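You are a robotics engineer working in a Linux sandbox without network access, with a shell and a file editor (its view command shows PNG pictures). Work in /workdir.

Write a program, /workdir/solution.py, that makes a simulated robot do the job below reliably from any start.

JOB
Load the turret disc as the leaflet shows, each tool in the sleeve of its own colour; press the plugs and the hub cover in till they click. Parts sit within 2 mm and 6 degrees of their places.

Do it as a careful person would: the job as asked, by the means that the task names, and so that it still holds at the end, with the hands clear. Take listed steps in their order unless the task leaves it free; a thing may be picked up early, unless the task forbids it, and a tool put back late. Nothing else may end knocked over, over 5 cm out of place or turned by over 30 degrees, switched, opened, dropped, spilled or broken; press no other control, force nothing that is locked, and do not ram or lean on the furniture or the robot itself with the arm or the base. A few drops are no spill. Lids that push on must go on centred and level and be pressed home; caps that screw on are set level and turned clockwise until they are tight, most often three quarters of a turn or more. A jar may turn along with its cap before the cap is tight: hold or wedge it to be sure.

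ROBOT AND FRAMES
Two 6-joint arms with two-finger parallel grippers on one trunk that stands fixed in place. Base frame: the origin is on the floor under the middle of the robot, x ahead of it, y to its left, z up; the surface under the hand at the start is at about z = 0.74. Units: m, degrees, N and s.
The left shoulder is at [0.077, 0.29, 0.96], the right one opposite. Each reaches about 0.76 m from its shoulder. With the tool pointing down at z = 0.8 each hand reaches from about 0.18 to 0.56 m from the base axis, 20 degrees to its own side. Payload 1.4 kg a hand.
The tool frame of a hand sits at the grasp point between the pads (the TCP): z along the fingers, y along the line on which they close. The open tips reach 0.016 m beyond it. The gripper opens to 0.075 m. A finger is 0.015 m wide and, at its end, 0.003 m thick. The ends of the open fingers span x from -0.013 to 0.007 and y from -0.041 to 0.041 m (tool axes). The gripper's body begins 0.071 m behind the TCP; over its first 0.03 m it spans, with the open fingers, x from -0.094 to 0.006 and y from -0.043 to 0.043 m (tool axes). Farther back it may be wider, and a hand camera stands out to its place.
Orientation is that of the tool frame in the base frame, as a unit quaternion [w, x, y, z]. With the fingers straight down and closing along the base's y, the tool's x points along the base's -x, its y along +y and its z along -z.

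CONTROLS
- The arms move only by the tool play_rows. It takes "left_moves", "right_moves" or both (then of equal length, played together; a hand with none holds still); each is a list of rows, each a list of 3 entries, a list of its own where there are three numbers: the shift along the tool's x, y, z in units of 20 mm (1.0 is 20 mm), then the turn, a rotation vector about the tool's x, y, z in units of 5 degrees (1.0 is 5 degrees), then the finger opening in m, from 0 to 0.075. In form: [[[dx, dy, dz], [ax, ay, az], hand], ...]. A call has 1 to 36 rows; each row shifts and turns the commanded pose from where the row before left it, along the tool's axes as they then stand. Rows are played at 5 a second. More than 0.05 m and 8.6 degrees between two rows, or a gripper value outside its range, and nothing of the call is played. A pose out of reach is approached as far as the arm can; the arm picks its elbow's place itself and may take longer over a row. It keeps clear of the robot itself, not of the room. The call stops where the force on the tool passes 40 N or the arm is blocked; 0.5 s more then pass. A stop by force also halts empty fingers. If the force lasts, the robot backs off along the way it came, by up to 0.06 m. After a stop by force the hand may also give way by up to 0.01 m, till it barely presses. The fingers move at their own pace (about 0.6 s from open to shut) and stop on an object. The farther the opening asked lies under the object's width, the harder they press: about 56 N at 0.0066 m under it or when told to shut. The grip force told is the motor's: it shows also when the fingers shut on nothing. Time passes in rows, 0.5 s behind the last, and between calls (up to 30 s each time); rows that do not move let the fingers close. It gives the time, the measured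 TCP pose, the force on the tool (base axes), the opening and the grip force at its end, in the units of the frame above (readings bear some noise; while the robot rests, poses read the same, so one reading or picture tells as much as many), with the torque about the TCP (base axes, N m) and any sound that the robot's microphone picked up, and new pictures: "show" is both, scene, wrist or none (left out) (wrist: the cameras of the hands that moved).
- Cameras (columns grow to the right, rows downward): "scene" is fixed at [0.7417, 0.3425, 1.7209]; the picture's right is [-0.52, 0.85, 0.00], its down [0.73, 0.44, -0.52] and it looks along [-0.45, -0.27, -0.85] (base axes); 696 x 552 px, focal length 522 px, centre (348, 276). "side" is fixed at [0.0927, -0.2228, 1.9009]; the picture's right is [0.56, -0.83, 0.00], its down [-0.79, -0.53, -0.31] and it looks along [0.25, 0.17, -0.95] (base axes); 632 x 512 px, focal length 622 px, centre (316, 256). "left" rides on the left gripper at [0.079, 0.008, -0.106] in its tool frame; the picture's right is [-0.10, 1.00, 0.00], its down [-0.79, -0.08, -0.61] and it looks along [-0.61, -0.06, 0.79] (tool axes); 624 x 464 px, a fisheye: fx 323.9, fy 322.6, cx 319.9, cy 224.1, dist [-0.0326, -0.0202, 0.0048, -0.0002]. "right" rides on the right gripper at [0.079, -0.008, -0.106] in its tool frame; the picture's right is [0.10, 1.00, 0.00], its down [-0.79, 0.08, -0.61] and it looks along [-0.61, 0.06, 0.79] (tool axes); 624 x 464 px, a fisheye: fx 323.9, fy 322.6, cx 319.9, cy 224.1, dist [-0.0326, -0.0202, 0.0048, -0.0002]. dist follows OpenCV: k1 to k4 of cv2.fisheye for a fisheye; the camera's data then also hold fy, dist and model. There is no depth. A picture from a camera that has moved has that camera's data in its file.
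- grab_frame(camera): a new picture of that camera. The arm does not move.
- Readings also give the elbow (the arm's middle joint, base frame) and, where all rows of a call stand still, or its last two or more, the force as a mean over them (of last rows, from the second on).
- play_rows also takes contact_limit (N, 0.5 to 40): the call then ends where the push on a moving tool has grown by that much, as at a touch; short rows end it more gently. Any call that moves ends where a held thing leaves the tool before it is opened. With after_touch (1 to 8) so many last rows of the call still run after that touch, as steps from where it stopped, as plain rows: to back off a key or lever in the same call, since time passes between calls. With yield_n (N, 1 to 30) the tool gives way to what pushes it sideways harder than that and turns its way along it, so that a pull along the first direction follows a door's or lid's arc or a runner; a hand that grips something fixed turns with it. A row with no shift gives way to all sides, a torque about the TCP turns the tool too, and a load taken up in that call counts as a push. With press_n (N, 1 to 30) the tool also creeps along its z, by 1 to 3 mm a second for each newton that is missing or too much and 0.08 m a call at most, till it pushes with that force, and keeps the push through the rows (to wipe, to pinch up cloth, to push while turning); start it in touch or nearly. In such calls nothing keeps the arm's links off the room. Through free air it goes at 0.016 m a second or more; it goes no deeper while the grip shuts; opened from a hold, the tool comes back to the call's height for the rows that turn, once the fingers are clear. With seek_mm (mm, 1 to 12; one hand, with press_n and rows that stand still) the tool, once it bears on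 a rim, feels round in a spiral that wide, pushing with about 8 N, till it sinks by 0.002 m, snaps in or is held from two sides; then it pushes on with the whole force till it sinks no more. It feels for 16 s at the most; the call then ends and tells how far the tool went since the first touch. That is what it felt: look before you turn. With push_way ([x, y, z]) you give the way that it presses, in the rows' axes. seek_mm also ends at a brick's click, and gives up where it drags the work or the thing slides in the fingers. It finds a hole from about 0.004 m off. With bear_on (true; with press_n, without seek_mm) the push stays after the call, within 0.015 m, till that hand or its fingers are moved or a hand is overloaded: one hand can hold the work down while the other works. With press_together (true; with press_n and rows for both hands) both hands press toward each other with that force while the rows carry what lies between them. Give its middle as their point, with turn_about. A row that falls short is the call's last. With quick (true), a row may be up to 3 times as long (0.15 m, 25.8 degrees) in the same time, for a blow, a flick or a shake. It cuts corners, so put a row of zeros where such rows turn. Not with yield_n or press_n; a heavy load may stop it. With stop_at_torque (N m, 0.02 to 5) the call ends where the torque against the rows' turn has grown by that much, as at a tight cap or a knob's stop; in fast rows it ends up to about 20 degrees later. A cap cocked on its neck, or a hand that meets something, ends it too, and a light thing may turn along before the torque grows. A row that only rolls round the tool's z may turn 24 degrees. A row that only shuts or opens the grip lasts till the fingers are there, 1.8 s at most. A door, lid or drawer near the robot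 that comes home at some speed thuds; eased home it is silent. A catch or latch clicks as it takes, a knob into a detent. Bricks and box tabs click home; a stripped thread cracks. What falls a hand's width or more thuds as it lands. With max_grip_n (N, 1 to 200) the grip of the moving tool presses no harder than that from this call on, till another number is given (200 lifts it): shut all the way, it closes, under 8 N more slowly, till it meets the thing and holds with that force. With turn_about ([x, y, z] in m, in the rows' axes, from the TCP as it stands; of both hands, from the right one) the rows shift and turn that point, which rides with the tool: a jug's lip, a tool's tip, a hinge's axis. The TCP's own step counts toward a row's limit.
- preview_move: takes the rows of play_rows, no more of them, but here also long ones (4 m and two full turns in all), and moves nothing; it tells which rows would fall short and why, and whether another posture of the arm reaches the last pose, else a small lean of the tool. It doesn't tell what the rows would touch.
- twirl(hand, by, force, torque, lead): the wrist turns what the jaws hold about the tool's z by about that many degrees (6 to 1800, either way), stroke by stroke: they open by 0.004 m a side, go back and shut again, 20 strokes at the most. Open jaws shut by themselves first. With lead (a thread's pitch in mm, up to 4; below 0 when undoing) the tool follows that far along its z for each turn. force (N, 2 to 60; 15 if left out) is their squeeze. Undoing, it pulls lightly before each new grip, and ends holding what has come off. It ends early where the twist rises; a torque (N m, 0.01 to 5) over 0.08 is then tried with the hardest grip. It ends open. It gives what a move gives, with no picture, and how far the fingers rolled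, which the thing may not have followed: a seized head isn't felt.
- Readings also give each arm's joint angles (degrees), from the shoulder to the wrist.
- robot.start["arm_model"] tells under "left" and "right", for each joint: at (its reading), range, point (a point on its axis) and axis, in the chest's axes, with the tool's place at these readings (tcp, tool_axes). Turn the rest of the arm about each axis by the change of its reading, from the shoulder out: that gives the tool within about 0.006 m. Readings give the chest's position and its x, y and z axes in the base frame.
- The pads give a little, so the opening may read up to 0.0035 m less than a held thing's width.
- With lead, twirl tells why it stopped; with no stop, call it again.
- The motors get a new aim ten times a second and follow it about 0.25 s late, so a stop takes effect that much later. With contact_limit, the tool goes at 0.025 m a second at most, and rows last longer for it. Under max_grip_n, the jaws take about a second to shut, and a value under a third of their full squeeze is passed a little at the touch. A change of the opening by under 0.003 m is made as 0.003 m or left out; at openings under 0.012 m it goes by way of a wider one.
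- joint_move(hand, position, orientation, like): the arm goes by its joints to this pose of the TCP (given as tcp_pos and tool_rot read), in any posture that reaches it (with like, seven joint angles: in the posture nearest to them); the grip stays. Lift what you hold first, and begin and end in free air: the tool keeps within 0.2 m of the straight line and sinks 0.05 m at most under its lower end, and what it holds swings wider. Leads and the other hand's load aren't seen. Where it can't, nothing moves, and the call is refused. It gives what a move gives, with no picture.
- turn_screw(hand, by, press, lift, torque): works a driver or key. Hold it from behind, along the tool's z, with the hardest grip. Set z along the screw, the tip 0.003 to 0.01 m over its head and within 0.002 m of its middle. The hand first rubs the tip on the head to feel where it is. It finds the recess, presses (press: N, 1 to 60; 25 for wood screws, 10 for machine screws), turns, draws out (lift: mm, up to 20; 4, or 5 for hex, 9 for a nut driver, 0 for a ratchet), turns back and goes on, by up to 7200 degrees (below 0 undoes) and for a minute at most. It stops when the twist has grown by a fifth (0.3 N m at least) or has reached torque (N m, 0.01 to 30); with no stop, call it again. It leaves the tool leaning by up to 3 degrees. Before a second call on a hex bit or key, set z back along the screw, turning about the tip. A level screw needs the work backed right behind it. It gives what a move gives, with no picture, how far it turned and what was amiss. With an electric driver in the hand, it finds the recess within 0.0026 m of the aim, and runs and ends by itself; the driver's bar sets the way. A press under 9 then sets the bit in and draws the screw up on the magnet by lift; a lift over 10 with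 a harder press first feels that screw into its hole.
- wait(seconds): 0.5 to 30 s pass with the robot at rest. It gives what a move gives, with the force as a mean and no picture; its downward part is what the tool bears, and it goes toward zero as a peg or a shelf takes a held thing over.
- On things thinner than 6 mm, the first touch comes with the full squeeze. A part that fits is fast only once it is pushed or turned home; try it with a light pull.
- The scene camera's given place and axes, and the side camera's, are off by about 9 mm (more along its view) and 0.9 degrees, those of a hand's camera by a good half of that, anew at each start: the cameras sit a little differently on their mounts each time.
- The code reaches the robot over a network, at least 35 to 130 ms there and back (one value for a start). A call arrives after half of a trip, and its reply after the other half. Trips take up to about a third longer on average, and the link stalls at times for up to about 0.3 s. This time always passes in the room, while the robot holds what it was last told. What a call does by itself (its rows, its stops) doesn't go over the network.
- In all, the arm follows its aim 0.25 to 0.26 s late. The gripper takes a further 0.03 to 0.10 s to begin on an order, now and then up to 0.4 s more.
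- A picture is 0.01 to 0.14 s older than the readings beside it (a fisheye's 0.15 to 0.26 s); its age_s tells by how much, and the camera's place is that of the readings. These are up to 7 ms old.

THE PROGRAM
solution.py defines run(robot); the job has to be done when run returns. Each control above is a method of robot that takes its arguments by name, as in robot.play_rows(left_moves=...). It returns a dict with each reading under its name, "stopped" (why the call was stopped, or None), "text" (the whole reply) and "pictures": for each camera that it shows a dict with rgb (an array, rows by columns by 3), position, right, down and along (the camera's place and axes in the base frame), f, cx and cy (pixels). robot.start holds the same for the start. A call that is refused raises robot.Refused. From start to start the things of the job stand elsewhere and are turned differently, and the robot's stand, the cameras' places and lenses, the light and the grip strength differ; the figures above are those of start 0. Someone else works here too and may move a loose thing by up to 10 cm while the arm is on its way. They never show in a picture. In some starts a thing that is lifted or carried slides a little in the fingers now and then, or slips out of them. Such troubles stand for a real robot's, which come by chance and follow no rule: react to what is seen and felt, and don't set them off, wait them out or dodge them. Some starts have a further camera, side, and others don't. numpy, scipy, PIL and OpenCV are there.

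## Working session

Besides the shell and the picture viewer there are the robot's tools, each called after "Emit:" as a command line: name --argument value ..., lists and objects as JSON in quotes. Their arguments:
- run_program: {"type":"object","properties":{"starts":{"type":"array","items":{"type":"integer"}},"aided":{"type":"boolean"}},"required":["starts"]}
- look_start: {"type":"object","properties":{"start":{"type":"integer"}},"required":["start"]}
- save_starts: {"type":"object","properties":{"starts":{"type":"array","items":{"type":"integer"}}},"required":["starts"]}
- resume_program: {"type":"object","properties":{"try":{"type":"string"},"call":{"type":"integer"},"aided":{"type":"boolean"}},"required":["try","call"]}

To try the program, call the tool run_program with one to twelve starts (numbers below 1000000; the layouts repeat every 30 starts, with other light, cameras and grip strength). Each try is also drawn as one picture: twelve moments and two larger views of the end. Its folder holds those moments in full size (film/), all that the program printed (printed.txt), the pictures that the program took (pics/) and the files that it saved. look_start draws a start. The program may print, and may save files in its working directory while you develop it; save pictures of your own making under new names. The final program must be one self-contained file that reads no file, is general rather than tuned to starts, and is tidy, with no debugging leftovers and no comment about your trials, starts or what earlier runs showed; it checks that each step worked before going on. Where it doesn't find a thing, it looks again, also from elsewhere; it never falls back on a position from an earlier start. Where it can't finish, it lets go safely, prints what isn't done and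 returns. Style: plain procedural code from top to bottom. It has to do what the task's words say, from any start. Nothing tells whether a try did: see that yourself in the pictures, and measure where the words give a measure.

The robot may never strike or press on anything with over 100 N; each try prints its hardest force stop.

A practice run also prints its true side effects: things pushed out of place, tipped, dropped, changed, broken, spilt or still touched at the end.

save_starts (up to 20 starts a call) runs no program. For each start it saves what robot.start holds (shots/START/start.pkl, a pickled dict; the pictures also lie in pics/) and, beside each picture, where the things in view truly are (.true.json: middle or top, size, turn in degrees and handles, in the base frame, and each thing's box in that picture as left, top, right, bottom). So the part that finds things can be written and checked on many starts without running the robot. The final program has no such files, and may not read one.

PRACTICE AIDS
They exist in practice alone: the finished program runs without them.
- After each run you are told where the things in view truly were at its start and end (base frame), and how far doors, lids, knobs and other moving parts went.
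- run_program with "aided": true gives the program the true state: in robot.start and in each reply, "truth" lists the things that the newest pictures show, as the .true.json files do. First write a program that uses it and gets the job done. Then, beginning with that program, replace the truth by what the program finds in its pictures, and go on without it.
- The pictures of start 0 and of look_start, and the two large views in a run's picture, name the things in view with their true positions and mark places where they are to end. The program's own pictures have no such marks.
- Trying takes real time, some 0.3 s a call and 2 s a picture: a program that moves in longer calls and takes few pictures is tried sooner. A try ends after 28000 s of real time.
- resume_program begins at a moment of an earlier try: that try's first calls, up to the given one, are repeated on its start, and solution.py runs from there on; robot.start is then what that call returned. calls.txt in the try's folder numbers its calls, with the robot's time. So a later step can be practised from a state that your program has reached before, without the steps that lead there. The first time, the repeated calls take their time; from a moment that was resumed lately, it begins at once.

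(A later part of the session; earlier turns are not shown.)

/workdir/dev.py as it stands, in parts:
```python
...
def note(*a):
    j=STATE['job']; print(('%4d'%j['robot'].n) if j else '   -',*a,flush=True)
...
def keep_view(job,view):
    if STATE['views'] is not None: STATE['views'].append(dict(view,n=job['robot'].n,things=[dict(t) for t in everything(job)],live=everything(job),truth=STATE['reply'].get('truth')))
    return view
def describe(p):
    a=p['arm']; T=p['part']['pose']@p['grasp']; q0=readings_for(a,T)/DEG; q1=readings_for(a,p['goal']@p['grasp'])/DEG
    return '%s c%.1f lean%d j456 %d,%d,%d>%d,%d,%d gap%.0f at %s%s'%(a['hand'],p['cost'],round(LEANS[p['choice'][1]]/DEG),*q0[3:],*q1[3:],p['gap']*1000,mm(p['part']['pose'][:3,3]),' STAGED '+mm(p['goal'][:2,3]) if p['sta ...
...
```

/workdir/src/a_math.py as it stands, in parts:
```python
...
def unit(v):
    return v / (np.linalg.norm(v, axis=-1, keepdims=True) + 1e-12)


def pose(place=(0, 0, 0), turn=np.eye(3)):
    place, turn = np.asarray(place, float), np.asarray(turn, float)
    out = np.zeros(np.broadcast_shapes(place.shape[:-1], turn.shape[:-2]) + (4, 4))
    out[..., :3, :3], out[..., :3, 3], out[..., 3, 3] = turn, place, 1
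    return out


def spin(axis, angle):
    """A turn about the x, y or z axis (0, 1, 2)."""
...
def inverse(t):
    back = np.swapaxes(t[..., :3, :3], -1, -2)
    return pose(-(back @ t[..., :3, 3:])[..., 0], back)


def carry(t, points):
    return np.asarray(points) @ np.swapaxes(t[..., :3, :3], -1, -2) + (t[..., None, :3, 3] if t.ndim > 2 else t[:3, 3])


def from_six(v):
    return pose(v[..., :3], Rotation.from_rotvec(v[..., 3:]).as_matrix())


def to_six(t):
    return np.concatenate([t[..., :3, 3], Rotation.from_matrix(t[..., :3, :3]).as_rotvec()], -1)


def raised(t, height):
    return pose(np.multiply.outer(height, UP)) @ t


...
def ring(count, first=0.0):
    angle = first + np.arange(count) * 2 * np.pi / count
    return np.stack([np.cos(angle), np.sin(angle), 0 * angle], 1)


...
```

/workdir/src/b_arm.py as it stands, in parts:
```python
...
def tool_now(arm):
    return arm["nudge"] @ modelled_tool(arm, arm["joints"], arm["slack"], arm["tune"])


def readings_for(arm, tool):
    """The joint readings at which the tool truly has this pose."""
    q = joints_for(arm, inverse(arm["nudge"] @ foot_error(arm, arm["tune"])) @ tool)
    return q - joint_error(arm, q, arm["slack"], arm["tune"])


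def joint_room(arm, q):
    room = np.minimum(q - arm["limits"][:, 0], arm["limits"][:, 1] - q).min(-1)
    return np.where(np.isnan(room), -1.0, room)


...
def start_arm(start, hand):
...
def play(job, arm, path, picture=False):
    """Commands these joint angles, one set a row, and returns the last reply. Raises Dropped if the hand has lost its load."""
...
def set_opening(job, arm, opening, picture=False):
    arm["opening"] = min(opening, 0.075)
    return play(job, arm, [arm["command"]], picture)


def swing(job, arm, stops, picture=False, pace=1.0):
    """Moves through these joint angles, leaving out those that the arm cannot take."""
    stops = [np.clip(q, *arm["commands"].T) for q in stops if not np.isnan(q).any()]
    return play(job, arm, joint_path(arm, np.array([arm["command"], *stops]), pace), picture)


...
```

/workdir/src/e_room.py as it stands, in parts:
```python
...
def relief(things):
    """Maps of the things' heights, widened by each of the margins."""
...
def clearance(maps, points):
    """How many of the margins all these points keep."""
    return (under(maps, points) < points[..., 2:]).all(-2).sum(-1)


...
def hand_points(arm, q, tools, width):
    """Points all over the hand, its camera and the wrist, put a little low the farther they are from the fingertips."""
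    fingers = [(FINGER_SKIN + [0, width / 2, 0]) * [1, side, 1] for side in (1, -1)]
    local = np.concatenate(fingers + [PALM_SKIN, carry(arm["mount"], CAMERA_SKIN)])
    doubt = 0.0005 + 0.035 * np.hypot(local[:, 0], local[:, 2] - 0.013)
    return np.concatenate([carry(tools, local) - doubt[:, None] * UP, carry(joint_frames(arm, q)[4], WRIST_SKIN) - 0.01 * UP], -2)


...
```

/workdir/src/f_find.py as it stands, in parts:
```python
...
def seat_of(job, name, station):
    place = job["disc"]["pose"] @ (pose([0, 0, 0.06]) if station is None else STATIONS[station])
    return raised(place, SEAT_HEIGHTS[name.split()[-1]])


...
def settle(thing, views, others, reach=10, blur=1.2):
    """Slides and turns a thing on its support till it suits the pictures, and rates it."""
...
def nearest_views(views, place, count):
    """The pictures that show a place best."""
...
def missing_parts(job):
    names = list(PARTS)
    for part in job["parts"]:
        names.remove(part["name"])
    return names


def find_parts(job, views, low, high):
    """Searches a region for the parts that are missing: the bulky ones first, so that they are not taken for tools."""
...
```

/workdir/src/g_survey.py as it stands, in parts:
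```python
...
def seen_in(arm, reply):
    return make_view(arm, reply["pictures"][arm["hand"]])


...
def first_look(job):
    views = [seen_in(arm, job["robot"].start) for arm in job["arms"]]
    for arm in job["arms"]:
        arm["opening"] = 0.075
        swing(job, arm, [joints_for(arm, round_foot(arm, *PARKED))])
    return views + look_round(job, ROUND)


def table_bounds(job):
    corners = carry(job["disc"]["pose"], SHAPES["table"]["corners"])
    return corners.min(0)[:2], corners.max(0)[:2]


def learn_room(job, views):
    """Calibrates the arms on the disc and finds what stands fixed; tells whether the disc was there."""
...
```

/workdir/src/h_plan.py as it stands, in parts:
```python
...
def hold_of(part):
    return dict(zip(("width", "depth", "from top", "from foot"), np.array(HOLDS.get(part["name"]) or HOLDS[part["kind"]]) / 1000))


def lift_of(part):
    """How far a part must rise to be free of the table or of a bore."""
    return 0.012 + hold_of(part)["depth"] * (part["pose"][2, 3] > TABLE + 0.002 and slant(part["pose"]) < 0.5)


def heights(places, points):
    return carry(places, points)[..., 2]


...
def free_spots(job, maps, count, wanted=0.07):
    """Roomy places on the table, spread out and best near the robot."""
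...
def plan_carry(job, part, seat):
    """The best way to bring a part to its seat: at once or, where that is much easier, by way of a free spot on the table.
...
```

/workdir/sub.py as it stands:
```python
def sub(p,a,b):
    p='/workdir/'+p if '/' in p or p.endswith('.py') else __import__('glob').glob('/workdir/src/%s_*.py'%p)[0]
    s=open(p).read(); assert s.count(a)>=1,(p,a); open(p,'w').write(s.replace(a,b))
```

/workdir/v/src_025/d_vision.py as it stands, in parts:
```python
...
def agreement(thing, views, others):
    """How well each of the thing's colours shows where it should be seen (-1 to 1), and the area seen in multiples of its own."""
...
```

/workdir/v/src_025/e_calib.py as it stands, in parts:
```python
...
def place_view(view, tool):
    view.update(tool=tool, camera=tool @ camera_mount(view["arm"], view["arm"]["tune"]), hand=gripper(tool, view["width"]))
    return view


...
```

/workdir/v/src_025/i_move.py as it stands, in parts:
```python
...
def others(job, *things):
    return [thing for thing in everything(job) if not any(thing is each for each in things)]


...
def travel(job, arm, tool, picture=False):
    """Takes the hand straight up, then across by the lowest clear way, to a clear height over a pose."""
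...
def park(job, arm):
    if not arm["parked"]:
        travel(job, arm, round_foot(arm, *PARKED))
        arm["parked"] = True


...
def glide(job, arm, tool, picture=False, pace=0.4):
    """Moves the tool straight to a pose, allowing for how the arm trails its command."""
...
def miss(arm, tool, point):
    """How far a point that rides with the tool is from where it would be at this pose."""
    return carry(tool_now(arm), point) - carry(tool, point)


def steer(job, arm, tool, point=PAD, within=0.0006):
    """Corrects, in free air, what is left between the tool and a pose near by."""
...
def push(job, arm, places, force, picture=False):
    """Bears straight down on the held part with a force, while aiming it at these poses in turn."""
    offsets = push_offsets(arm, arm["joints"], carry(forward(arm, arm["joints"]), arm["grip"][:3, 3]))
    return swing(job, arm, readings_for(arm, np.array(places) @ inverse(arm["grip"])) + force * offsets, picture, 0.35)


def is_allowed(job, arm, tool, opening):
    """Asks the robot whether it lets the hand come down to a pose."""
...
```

```bash
cd /workdir; cat > t32.py <<'E'
from sub import sub
sub('i','''        points.append(carry(tools @ arm["grip"], arm["held"]["shape"]["corners"]))''','''        points.append(carry(tools @ arm["grip"], arm["held"]["shape"]["corners"]) - 0.02 * UP)''')
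sub('i','''    """How many margins the hand and its load keep, with height to spare, at these joint readings."""''','''    """How many margins the hand and its load keep at these joint readings, with height to spare for sagging and sliding."""''')
sub('i','''    return swing(job, arm, [*across, *sink], picture)
''','''    reply = swing(job, arm, [*across, *sink], picture)
    arm["trail"] = arm["command"] - arm["joints"]
    return reply
''')
sub('i','''    """Corrects, in free air, what is left between the tool and a pose near by."""
    for _ in range(3):
        arm["trail"] = arm["command"] - arm["joints"]
        if np.linalg.norm(miss(arm, tool, point) * [1, 1, within / 0.0015]) < within:
            break
        glide(job, arm, tool)
''','''    """Corrects what is left between the tool and a pose near by; tells whether nothing is in the way."""
    for turn in range(3):
        arm["trail"], left = arm["command"] - arm["joints"], miss(arm, tool, point)
        if np.linalg.norm(left * [1, 1, within / 0.0015]) < within or (turn > 1 and np.linalg.norm(left) > 0.006):
            break
        glide(job, arm, tool)
    return np.linalg.norm(miss(arm, tool, point)) < 0.0045
''')
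sub('i','''    if tool[0, 3] > 0.3:
        return True
    make_way''','''    make_way''')
E
python t32.py
cat > src/j_look.py <<'E'


# ---------------------------------------------------------------- looking closely

def observe(job, arm, reply, again=True):
    """Corrects the hand's pose by the known things in a reply's picture, and returns the view."""
    view, held = seen_in(arm, reply), arm["held"]
    at_disc = np.linalg.norm((view["tool"] - job["disc"]["pose"])[:2, 3]) < 0.115
    marks = [job["disc"]] + [part for part in job["parts"] if part is not held and (part["done"] or not at_disc)]
    marks += [thing for thing in job["fixtures"] if thing["kind"] == "rack" and not at_disc]
    if held:
        held["pose"] = view["tool"] @ arm["grip"]
    moved = [dict(mark) for mark in marks]
    result = fit(moved, [view], others(job, *marks), [0.002] * 3 + [0.4 * DEG] * 3, 9, pose(view["tool"][:3, 3]))
    correction = marks[0]["pose"] @ inverse(moved[0]["pose"])
    note("  observe", mm(carry(correction, view["tool"][:3, 3]) - view["tool"][:3, 3]), deg(to_six(correction)[3:]), "%.2f %.0f" % (result["share"], result["amount"]))  #dev
    if result["share"] < 0.45 and again:
        return observe(job, arm, play(job, arm, [arm["command"]], True), False)
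    if result["share"] > 0.3:
        arm["nudge"] = correction @ arm["nudge"]
    return keep_view(job, place_view(view, tool_now(arm)))  #dev
    return place_view(view, tool_now(arm))


def confirm(job, part, views):
    """Refits a loose part to these pictures; tells whether it is there, as far as they show its place."""
    trial = settle(dict(part), views, others(job, part), 12, 0.9)
    note("  confirm", part["name"], mm((trial["pose"] - part["pose"])[:3, 3]), "%.2f %.2f seen %.2f" % (trial["colours"], trial["share"], trial["seen"])) if len(views) == 1 or trial["rating"] < 0.8 else 0  #dev
    if trial["rating"] > 0.7 and trial["share"] > 0.45:
        part["pose"] = trial["pose"]
        return True
    return agreement(part, views, others(job, part))[1] < 0.2


def squared(grip, nominal):
    """The pads centre a part and square it, but leave it free to slide and to pivot between them."""
    shift = to_six(pose(-PAD) @ grip @ inverse(nominal) @ pose(PAD))
    return pose(PAD) @ from_six(shift * [1, 0, 1, 0, 1, 0]) @ pose(-PAD) @ nominal


def fit_in_hand(job, arm, view, grip, slide, pivot, reach):
    """Fits the held part to a picture, beginning from a grip; returns a rating and the grip found."""
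    trial, scene = dict(arm["held"], pose=view["tool"] @ grip), others(job, arm["held"])
    along = trial["pose"][:3, 2]
    across = unit(np.cross(view["tool"][:3, 1], along))
    frame = pose(carry(view["tool"], PAD), np.stack([across, np.cross(along, across), along], 1))
    for width in (reach, 4):
        result = fit([trial], [view], scene, [0.0012, 0.0004, slide, 0.4 * DEG, pivot * DEG, 0.4 * DEG], width, frame)
    return result["share"] + agreement(trial, [view], scene)[0] / 3, inverse(view["tool"]) @ trial["pose"]


def check_grip(job, arm, view):
    """Measures how the part sits in the fingers, where it may have slid down or pivoted."""
    part = arm["held"]
    rating, arm["grip"] = fit_in_hand(job, arm, view, arm["taken"], 0.0012, 1.5, 6)
    first = rating  #dev
    if rating < 0.75:
        slides = np.arange(0, part["shape"]["corners"][:, 2].max() - hold_of(part)["from top"], 0.006)
        trials = [fit_in_hand(job, arm, view, arm["taken"] @ pose(-slide * UP), 0.003, 5, 16) for slide in slides]
        better, grip = max(trials, key=lambda trial: trial[0])
        if better > rating + 0.1:
            rating, arm["grip"], arm["taken"] = better, grip, grip  #dev
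            arm["grip"] = arm["taken"] = grip
    part["pose"] = view["tool"] @ arm["grip"]
    d = to_six(pose(-PAD) @ arm["grip"] @ inverse(arm["first"]) @ pose(PAD)); note("  grip", mm(d[:3]), deg(d[3:]), "%.2f" % first, "SLID %.2f" % rating if rating != first else "")  #dev


def look_from(job, old):
    """Takes a new picture from where an earlier one was taken."""
    old["arm"]["opening"] = 0.075
    return observe(job, old["arm"], travel(job, old["arm"], old["tool"], True))


def search(job, place):
    """Takes new pictures, first round a place and then everywhere, till all the loose parts are known again."""
    for olds, low, high in ((nearest_views(job["views"], place, 5), place[:2] - 0.2, place[:2] + 0.2), (job["views"], *table_bounds(job))):
        views = [look_from(job, old) for old in sorted(olds, key=lambda view: view["arm"]["parked"])]
        for part in [part for part in job["parts"] if not part["done"]]:
            middle = carry(part["pose"], part["shape"]["middle"])
            near = nearest_views(views, middle, 4) if (middle[:2] > low).all() and (middle[:2] < high).all() else []
            if near and not confirm(job, part, near):
                forget(job, part)
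        find_parts(job, views, low, high)
        note("  missing", missing_parts(job))  #dev
        if not missing_parts(job):
            return


def forget(job, part):
    note("LOST", part["name"])  #dev
    job["parts"] = [each for each in job["parts"] if each is not part]


def lose(job, part):
    forget(job, part)
    search(job, part["pose"][:3, 3])
E
cat > src/k_handle.py <<'E'


# ---------------------------------------------------------------- taking and setting down

def refuse(plan):
    """Rules a plan's grasp out for as long as the part stays where it is."""
    plan["part"].setdefault("refused", np.zeros((2, len(LEANS), len(FACINGS))))[plan["choice"]] = np.inf


def opening_for(part, gap):
    return min(0.075, hold_of(part)["width"] + 2 * gap)


def over(part, grasp, spare=0.008):
    """A grasp's tool pose, raised till the fingertips pass over the part."""
    tool = part["pose"] @ grasp
    return raised(tool, heights(part["pose"], part["shape"]["corners"]).max() - heights(tool, FINGERTIP).min() + spare)


def pick(job, plan):
    """Takes the planned part and lifts it free; tells whether that worked."""
    arm, part, grasp, opening = plan["arm"], plan["part"], plan["grasp"], opening_for(plan["part"], plan["gap"])
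    arm["opening"] = max(arm["opening"], opening)
    for move in (travel, glide):
        if not confirm(job, part, [observe(job, arm, move(job, arm, over(part, grasp), True))]):
            lose(job, part)
            return False
        arm["opening"] = opening
    tool = part["pose"] @ grasp
    steer(job, arm, over(part, grasp), within=0.0015)
    glide(job, arm, raised(tool, 0.001), pace=0.3)
    note("  down", mm(miss(arm, tool, PAD)))  #dev
    if steer(job, arm, tool, within=0.0012):
        set_opening(job, arm, 0)
    note("  shut", mm(miss(arm, tool, PAD)), "width %.1f" % (arm["width"] * 1000))  #dev
    if abs(arm["width"] + 0.001 - hold_of(part)["width"]) > 0.005:
        set_opening(job, arm, opening)
        refuse(plan)
        return False
    grip = squared(inverse(tool_now(arm)) @ part["pose"], inverse(grasp))
    arm.update(held=part, held_width=arm["width"], taken=grip, grip=grip)
    arm["first"] = grip  #dev
    part.pop("refused", None)
    glide(job, arm, raised(tool_now(arm), lift_of(part)), pace=0.3)
    return True


def held_pose(arm):
    return tool_now(arm) @ arm["grip"]


def holding(arm, place):
    """The tool pose that holds the part at this pose."""
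    return place @ inverse(arm["grip"])


def let_go(job, arm, place):
    """Opens the hand with the part at this pose and draws back; returns a view of the part."""
    part = arm["held"]
    arm["trail"] = np.zeros(6)
    glide(job, arm, holding(arm, place))
    arm["held"], part["pose"] = None, place
    set_opening(job, arm, opening_for(part, GAPS[1]))
    return observe(job, arm, glide(job, arm, over(part, inverse(arm["grip"]), 0.018), True, 0.3))


def bring(job, arm, place):
    """Carries the held part to a pose, checking on the way how it sits in the fingers."""
    check_grip(job, arm, observe(job, arm, travel(job, arm, holding(arm, place), True)))
    glide(job, arm, holding(arm, raised(place, 0.005)))
    arm["trail"] = arm["command"] - arm["joints"]
    check_grip(job, arm, observe(job, arm, glide(job, arm, holding(arm, place), True)))


def set_down(job, arm, place):
    """Puts the held part on a free spot of the table."""
    part = arm["held"]
    bring(job, arm, raised(place, 0.005))
    steer(job, arm, holding(arm, raised(place, 0.005)), arm["grip"][:3, 3], 0.0015)
    glide(job, arm, holding(arm, raised(place, -0.004)), pace=0.15)
    if not confirm(job, part, [let_go(job, arm, pose(above(arm, place) * [1, 1, 0]) @ place)]):
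        lose(job, part)


def put_aside(job, arm):
    """Stands the held part on the free spot that is easiest to reach with the present grip."""
    maps = relief(others(job, arm["held"]))
    places = np.concatenate([spot @ spin(2, FACINGS) for spot in free_spots(job, maps, 14)])
    q = readings_for(arm, holding(arm, places))
    room = joint_room(arm, q)
    level = clearance(maps, hand_points(arm, q, holding(arm, places), arm["width"] + 2 * GAPS[0]))
    set_down(job, arm, places[np.argmax(np.minimum(room / (5 * DEG), level) - np.nan_to_num(np.abs(q[:, 4:]).sum(1)) / 4)])


# ---------------------------------------------------------------- putting in

HOVER = 0.004
PROBES = np.r_[np.zeros((2, 3)), 0.001 * ring(4), np.zeros((1, 3)), 0.0018 * ring(5, 0.6)]
PUSH_FITS = ("plug", "cover")


def above(arm, goal):
    """Where the held part's foot is from its goal."""
    return (held_pose(arm) - goal)[:3, 3]


def has_sunk(arm, goal, by):
    """Whether the held part's foot is so deep in its bore."""
    return above(arm, goal)[2] < hold_of(arm["held"])["depth"] - by and np.linalg.norm(above(arm, goal)[:2]) < 0.009


def find_bore(job, arm, goal):
    """Dips the held part at its bore till its foot is in; tells whether it is."""
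    depth, bias = hold_of(arm["held"])["depth"], np.zeros(3)
    for probe in PROBES:
        rim = pose(bias + probe + depth * UP) @ goal
        if not steer(job, arm, holding(arm, raised(rim, HOVER)), arm["grip"][:3, 3]):
            note("  BLOCKED", mm(above(arm, rim)))  #dev
            return False
        before = above(arm, rim)  #dev
        glide(job, arm, holding(arm, raised(rim, -0.01)), pace=0.15)
        note("  dip", mm(before), mm(above(arm, goal) - depth * UP))  #dev
        if has_sunk(arm, goal, 0.0035):
            return True
        touch = pose(held_pose(arm)[:3, 3], goal[:3, :3])
        push(job, arm, [touch], 10)
        note("  push", mm(above(arm, goal) - depth * UP))  #dev
        if has_sunk(arm, goal, 0.0045):
            return True
        check_grip(job, arm, observe(job, arm, push(job, arm, [touch], 4, True)))
        note("  seen", mm(above(arm, goal) - depth * UP))  #dev
        if has_sunk(arm, goal, 0.003):
            return True
        bias = np.clip(bias - 0.5 * (above(arm, goal) - probe) * [1, 1, 0], -0.002, 0.002)
        glide(job, arm, holding(arm, raised(rim, HOVER + 0.003)))
    return False


def slide_home(job, arm, goal):
    """Lowers a part that is in its bore; where it sticks, it is rocked and twisted under a light push."""
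    depth = hold_of(arm["held"])["depth"]
    glide(job, arm, holding(arm, raised(goal, -0.005)), pace=0.25)
    for size in (1, 1.7, 2.5):
        note("  slide", mm(above(arm, goal)))  #dev
        if above(arm, goal)[2] < 0.002:
            break
        middle = pose([0, 0, (depth - above(arm, goal)[2]) / 2])
        turns = np.c_[np.zeros((9, 3)), np.r_[ring(8) * 1.5 + ring(8)[:, 1:2] * 3 * UP, [[0, 0, 0]]] * size * DEG]
        push(job, arm, raised(goal, above(arm, goal)[2] - 0.002) @ middle @ from_six(turns) @ inverse(middle), 3 + 3 * size)
        glide(job, arm, holding(arm, raised(goal, -0.005)), pace=0.25)
    return has_sunk(arm, goal, 0.012)


def press_home(job, arm, goal):
    """Presses the held part harder and harder till it clicks."""
    for force in (14, 22, 30, 38, 46):
        if not job["clicked"]:
            push(job, arm, [goal], force)
            note("  press", force, mm(above(arm, goal)), job["clicked"])  #dev
    return job["clicked"]


def is_seated(job, part, view, goal):
    """Measures a part that was let go in its bore."""
    trials = []
    for place in (goal, part["pose"]):
        trial = dict(part, pose=place)
        for reach, spread in ((16, 0.006), (4, 0.002)):
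            twist = 3 * DEG if part["kind"] == "holder" else 1e-4
            result = fit([trial], [view], others(job, part), [0.0005, 0.0005, spread, 0.5 * DEG, 0.5 * DEG, twist], reach)
        trials.append((result["share"], trial["pose"]))
    share, part["pose"] = max(trials, key=lambda trial: trial[0])
    off = to_six(inverse(goal) @ part["pose"])
    note("  seated?", mm(off[:3]), deg(off[3:]), "%.2f" % share, "%.2f" % agreement(part, [view], others(job, part))[0])  #dev
    return share > 0.45 and abs(off[2]) < 0.002 and np.linalg.norm(off[:2]) < 0.002 and np.abs(off[3:]).max() < 5 * DEG


def put_in(job, arm, goal):
    """Puts the held part in its seat and lets go of it; tells whether it is home. A part that will not go in is put aside."""
    part = arm["held"]
    for _ in range(3):
        bring(job, arm, raised(goal, hold_of(part)["depth"] + HOVER))
        job["clicked"] = False
        if find_bore(job, arm, goal) and (press_home if part["kind"] in PUSH_FITS else slide_home)(job, arm, goal):
            view = let_go(job, arm, raised(goal, 0 if job["clicked"] else max(0, above(arm, goal)[2])))
            return is_seated(job, part, view, goal)
        arm["trail"] = np.zeros(6)
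        glide(job, arm, raised(tool_now(arm), hold_of(part)["depth"] + 0.015 - min(above(arm, goal)[2], hold_of(part)["depth"])), pace=0.3)
    put_aside(job, arm)
    return False
E
cat > src/l_job.py <<'E'


# ---------------------------------------------------------------- the job

# The leaflet's steps, with the stations counted from 0; within each step the far stations come first.
STEPS = ([("cover", None)] + [("plug", station) for station in (5, 2, 7)] + [("holder", station) for station in (4, 3, 1, 6, 0)]
         + [(LABELS[station] + " sleeve", station) for station in (4, 3, 1, 6, 0)]
         + [(LABELS[station] + " tool", station) for station in (4, 6, 3, 0, 1)])


def choose_plan(job, name, seat):
    """The best plan that the robot allows for any loose part of this name, or None."""
    for _ in range(40):
        plans = [plan_carry(job, part, seat) for part in job["parts"] if part["name"] == name and not part["done"]]
        plan = min(plans, key=lambda plan: plan["cost"], default=None)
        if not plan or np.isinf(plan["cost"]):
            return None
        opening = opening_for(plan["part"], plan["gap"])
        if all(is_allowed(job, plan["arm"], place @ plan["grasp"], opening) for place in (plan["part"]["pose"], plan["goal"])):
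            return plan
        note("  not allowed", describe(plan))  #dev
        refuse(plan)


def carry_out(job, plan):
    """Follows a plan; tells whether its part is home afterwards."""
    arm, part = plan["arm"], plan["part"]
    try:
        if not pick(job, plan):
            return False
        if not plan["staged"]:
            return put_in(job, arm, plan["goal"])
        set_down(job, arm, plan["goal"])
    except Dropped:
        part["pose"], arm["held"] = held_pose(arm), None
        set_opening(job, arm, opening_for(part, GAPS[1]))
        lose(job, part)
    return False


def do_step(job, name, station):
    """Brings a part of this name home at a station; tells whether it is."""
    job["step"], seat, searches = (name, station), seat_of(job, name, station), 0
    for _ in range(14):
        plan = choose_plan(job, name, seat)
        note("PLAN", name, station, describe(plan) if plan else "NONE")  #dev
        if plan and carry_out(job, plan):
            plan["part"].update(done=True, pose=plan["goal"])
            return True
        if not plan:
            searches += 1
            if searches > 2:
                return False
            for part in [part for part in job["parts"] if part["name"] == name and not part["done"]]:
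                forget(job, part)
                seat = part["pose"]  #dev-not
            search(job, seat[:3, 3])
    return False


def survey(robot):
    job = dict(robot=robot, arms=[start_arm(robot.start, hand) for hand in HANDS], clicked=False, parts=[], step=None)
    job["views"] = first_look(job)
    learn_room(job, job["views"])
    find_parts(job, job["views"], *table_bounds(job))
    note("missing", missing_parts(job))  #dev
    return job


def run(robot):
    job = survey(robot)
    for name, station in STEPS:
        if not do_step(job, name, station):
            print("Not done:", name, station)
    for arm in job["arms"]:
        park(job, arm)
E
python - <<'E'
import sys; sys.path.insert(0,'/workdir')
from sub import sub
sub('l','''            for part in [part for part in job["parts"] if part["name"] == name and not part["done"]]:
                forget(job, part)
                seat = part["pose"]  #dev-not
            search(job, seat[:3, 3])
''','''            loose = [part for part in job["parts"] if part["name"] == name and not part["done"]]
            for part in loose:
                forget(job, part)
            search(job, (loose[0]["pose"] if loose else seat)[:3, 3])
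''')
E
cat t17.py; cat t18.py
```

```text
from t12 import *
for run in sys.argv[1:]:
    s=int(run.split('start')[1]); job=replay(run); V=[v for v in job['views'] if v['i']<=22]; job['views']=V; job['parts']=[]; t=time.time()
    learn_room(job,V); miss=find_all(job,V,PARTS,*table_bounds(job)); T=aligned_truth(job,s)
    e=np.array([x[1] for x in fix_errors(job)]); bad=[]
    for u in T:
        c=[p for p in job['parts'] if p['name']==u['name']]
        if not c: continue
        p=min(c,key=lambda p:np.linalg.norm(u['pose'][:2,3]-p['pose'][:2,3])); d=np.linalg.norm(u['pose'][:3,3]-p['pose'][:3,3]); y=abs(wrapped(heading(p['pose'])-heading(u['pose'])))/DEG*(u['name']=='holder')
        if d>0.0025 or y>2.5: bad.append('%s %.1fmm %.0fdeg'%(u['name'],d*1000,y))
    w=sorted(job['parts'],key=lambda p:p['rating'])[:2]
    print(s,'disc',job['disc']['pose'][:2,3],len(e),'rms %.2f %.2f'%(np.sqrt((e[:,:3]**2).mean()),np.sqrt((e[:,3:]**2).mean())),'miss',miss,['%.2f'%f['rating'] for f in job['fixtures'][3:]],'bad',bad,[(p['name'],'%.2f'%p['rating']) for p in w],'%.0fs'%(time.time()-t),flush=True)
    job.pop('candidates'); pickle.dump(job,open('v/job%d.pkl'%s,'wb'))
from lib import *
def seat_for(job,name,k):
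    D=job['disc']['pose']
    if name=='cover': return D@pose([0,0,0.052])
    return D@STATIONS[k]@pose([0,0,dict(plug=-0.012,holder=-0.036,sleeve=0.008,tool=0.007)[name.split()[-1]]])
def desc(job,p):
    a=p['arm']; q0=readings_for(a,p['part']['pose']@p['grasp'])/DEG; q1=readings_for(a,p['goal']@p['grasp'])/DEG
    return '%s c%.1f l%d j56 %d,%d>%d,%d%s'%(a['hand'][0],p['cost'],round(np.arccos(-p['grasp'][2,2])/DEG*-np.sign(p["grasp"][2,0])),q0[4],q0[5],q1[4],q1[5],' g' if p['gap']<0.006 else '')
for s in map(int,sys.argv[1:]):
    job=pickle.load(open('v/job%d.pkl'%s,'rb')); job['fixtures'][:3]=room_round(job['disc']['pose']); t=time.time(); print('== layout',s,job['disc']['pose'][:2,3])
    order=[4,3,1,0,6]
    steps=[('cover',0)]+[('plug',k) for k in (5,2,7)]+[('holder',k) for k in order]+[(LABELS[k]+' sleeve',k) for k in order]+[(LABELS[k]+' tool',k) for k in (4,6,3,0,1)]
    for name,k in steps:
        seat=seat_for(job,name,k); c=[p for p in job['parts'] if p['name']==name and not p['done']]; out=[]
        if not c: continue
        for leg in range(3):
            p=min((plan_carry(job,x,seat) for x in c),key=lambda p:p['cost'])
            if np.isinf(p['cost']): out.append('NO WAY %s'%p['part']['pose'][:2,3]); p['part']['pose']=seat; break
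            out.append(desc(job,p)); p['part']['pose']=p['goal']; c=[p['part']]
            if not p['staged']: break
        p['part']['done']=True
        if len(out)>1 or p['cost']>VERB if (VERB:=float(__import__('os').environ.get('V',0)))>=0 else 0: print('  %-14s'%name,k+1,' | '.join(out))
    print('  %.0f s'%(time.time()-t))
```

```bash
cd /workdir; ls; ls src; wc -l src/*.py
```

```text
__pycache__
build.sh
cal.pkl
calv.pkl
dev.py
dfit.py
exp.py
fixes.pkl
kin.py
lib.py
meas.py
mont.py
oldcal.py
pics
plot.py
rb.py
rp.py
runs
sh.py
shapefit.py
shots
solution.py
src
start0
stiff.py
sub.py
t1.py
t10.py
t11.py
t12.py
t13.py
t14.py
t15.py
t16.py
t17.py
t18.py
t19.py
t2.py
t20.py
t21.py
t22.py
t23.py
t24.py
t25.py
t26.py
t27.py
t28.py
t3.py
t30.py
t31.py
t32.py
t4.py
t5.py
t6.py
t7.py
t8.py
t9.py
v
vis.py
__pycache__
a_math.py
b_arm.py
c_shapes.py
d_vision.py
e_calib.py
e_room.py
f_find.py
g_survey.py
h_plan.py
i_move.py
j_look.py
k_handle.py
l_job.py
  125 src/a_math.py
  169 src/b_arm.py
  154 src/c_shapes.py
  191 src/d_vision.py
   85 src/e_calib.py
   66 src/e_room.py
  160 src/f_find.py
   51 src/g_survey.py
  111 src/h_plan.py
  102 src/i_move.py
   96 src/j_look.py
  190 src/k_handle.py
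   76 src/l_job.py
 1576 total
```

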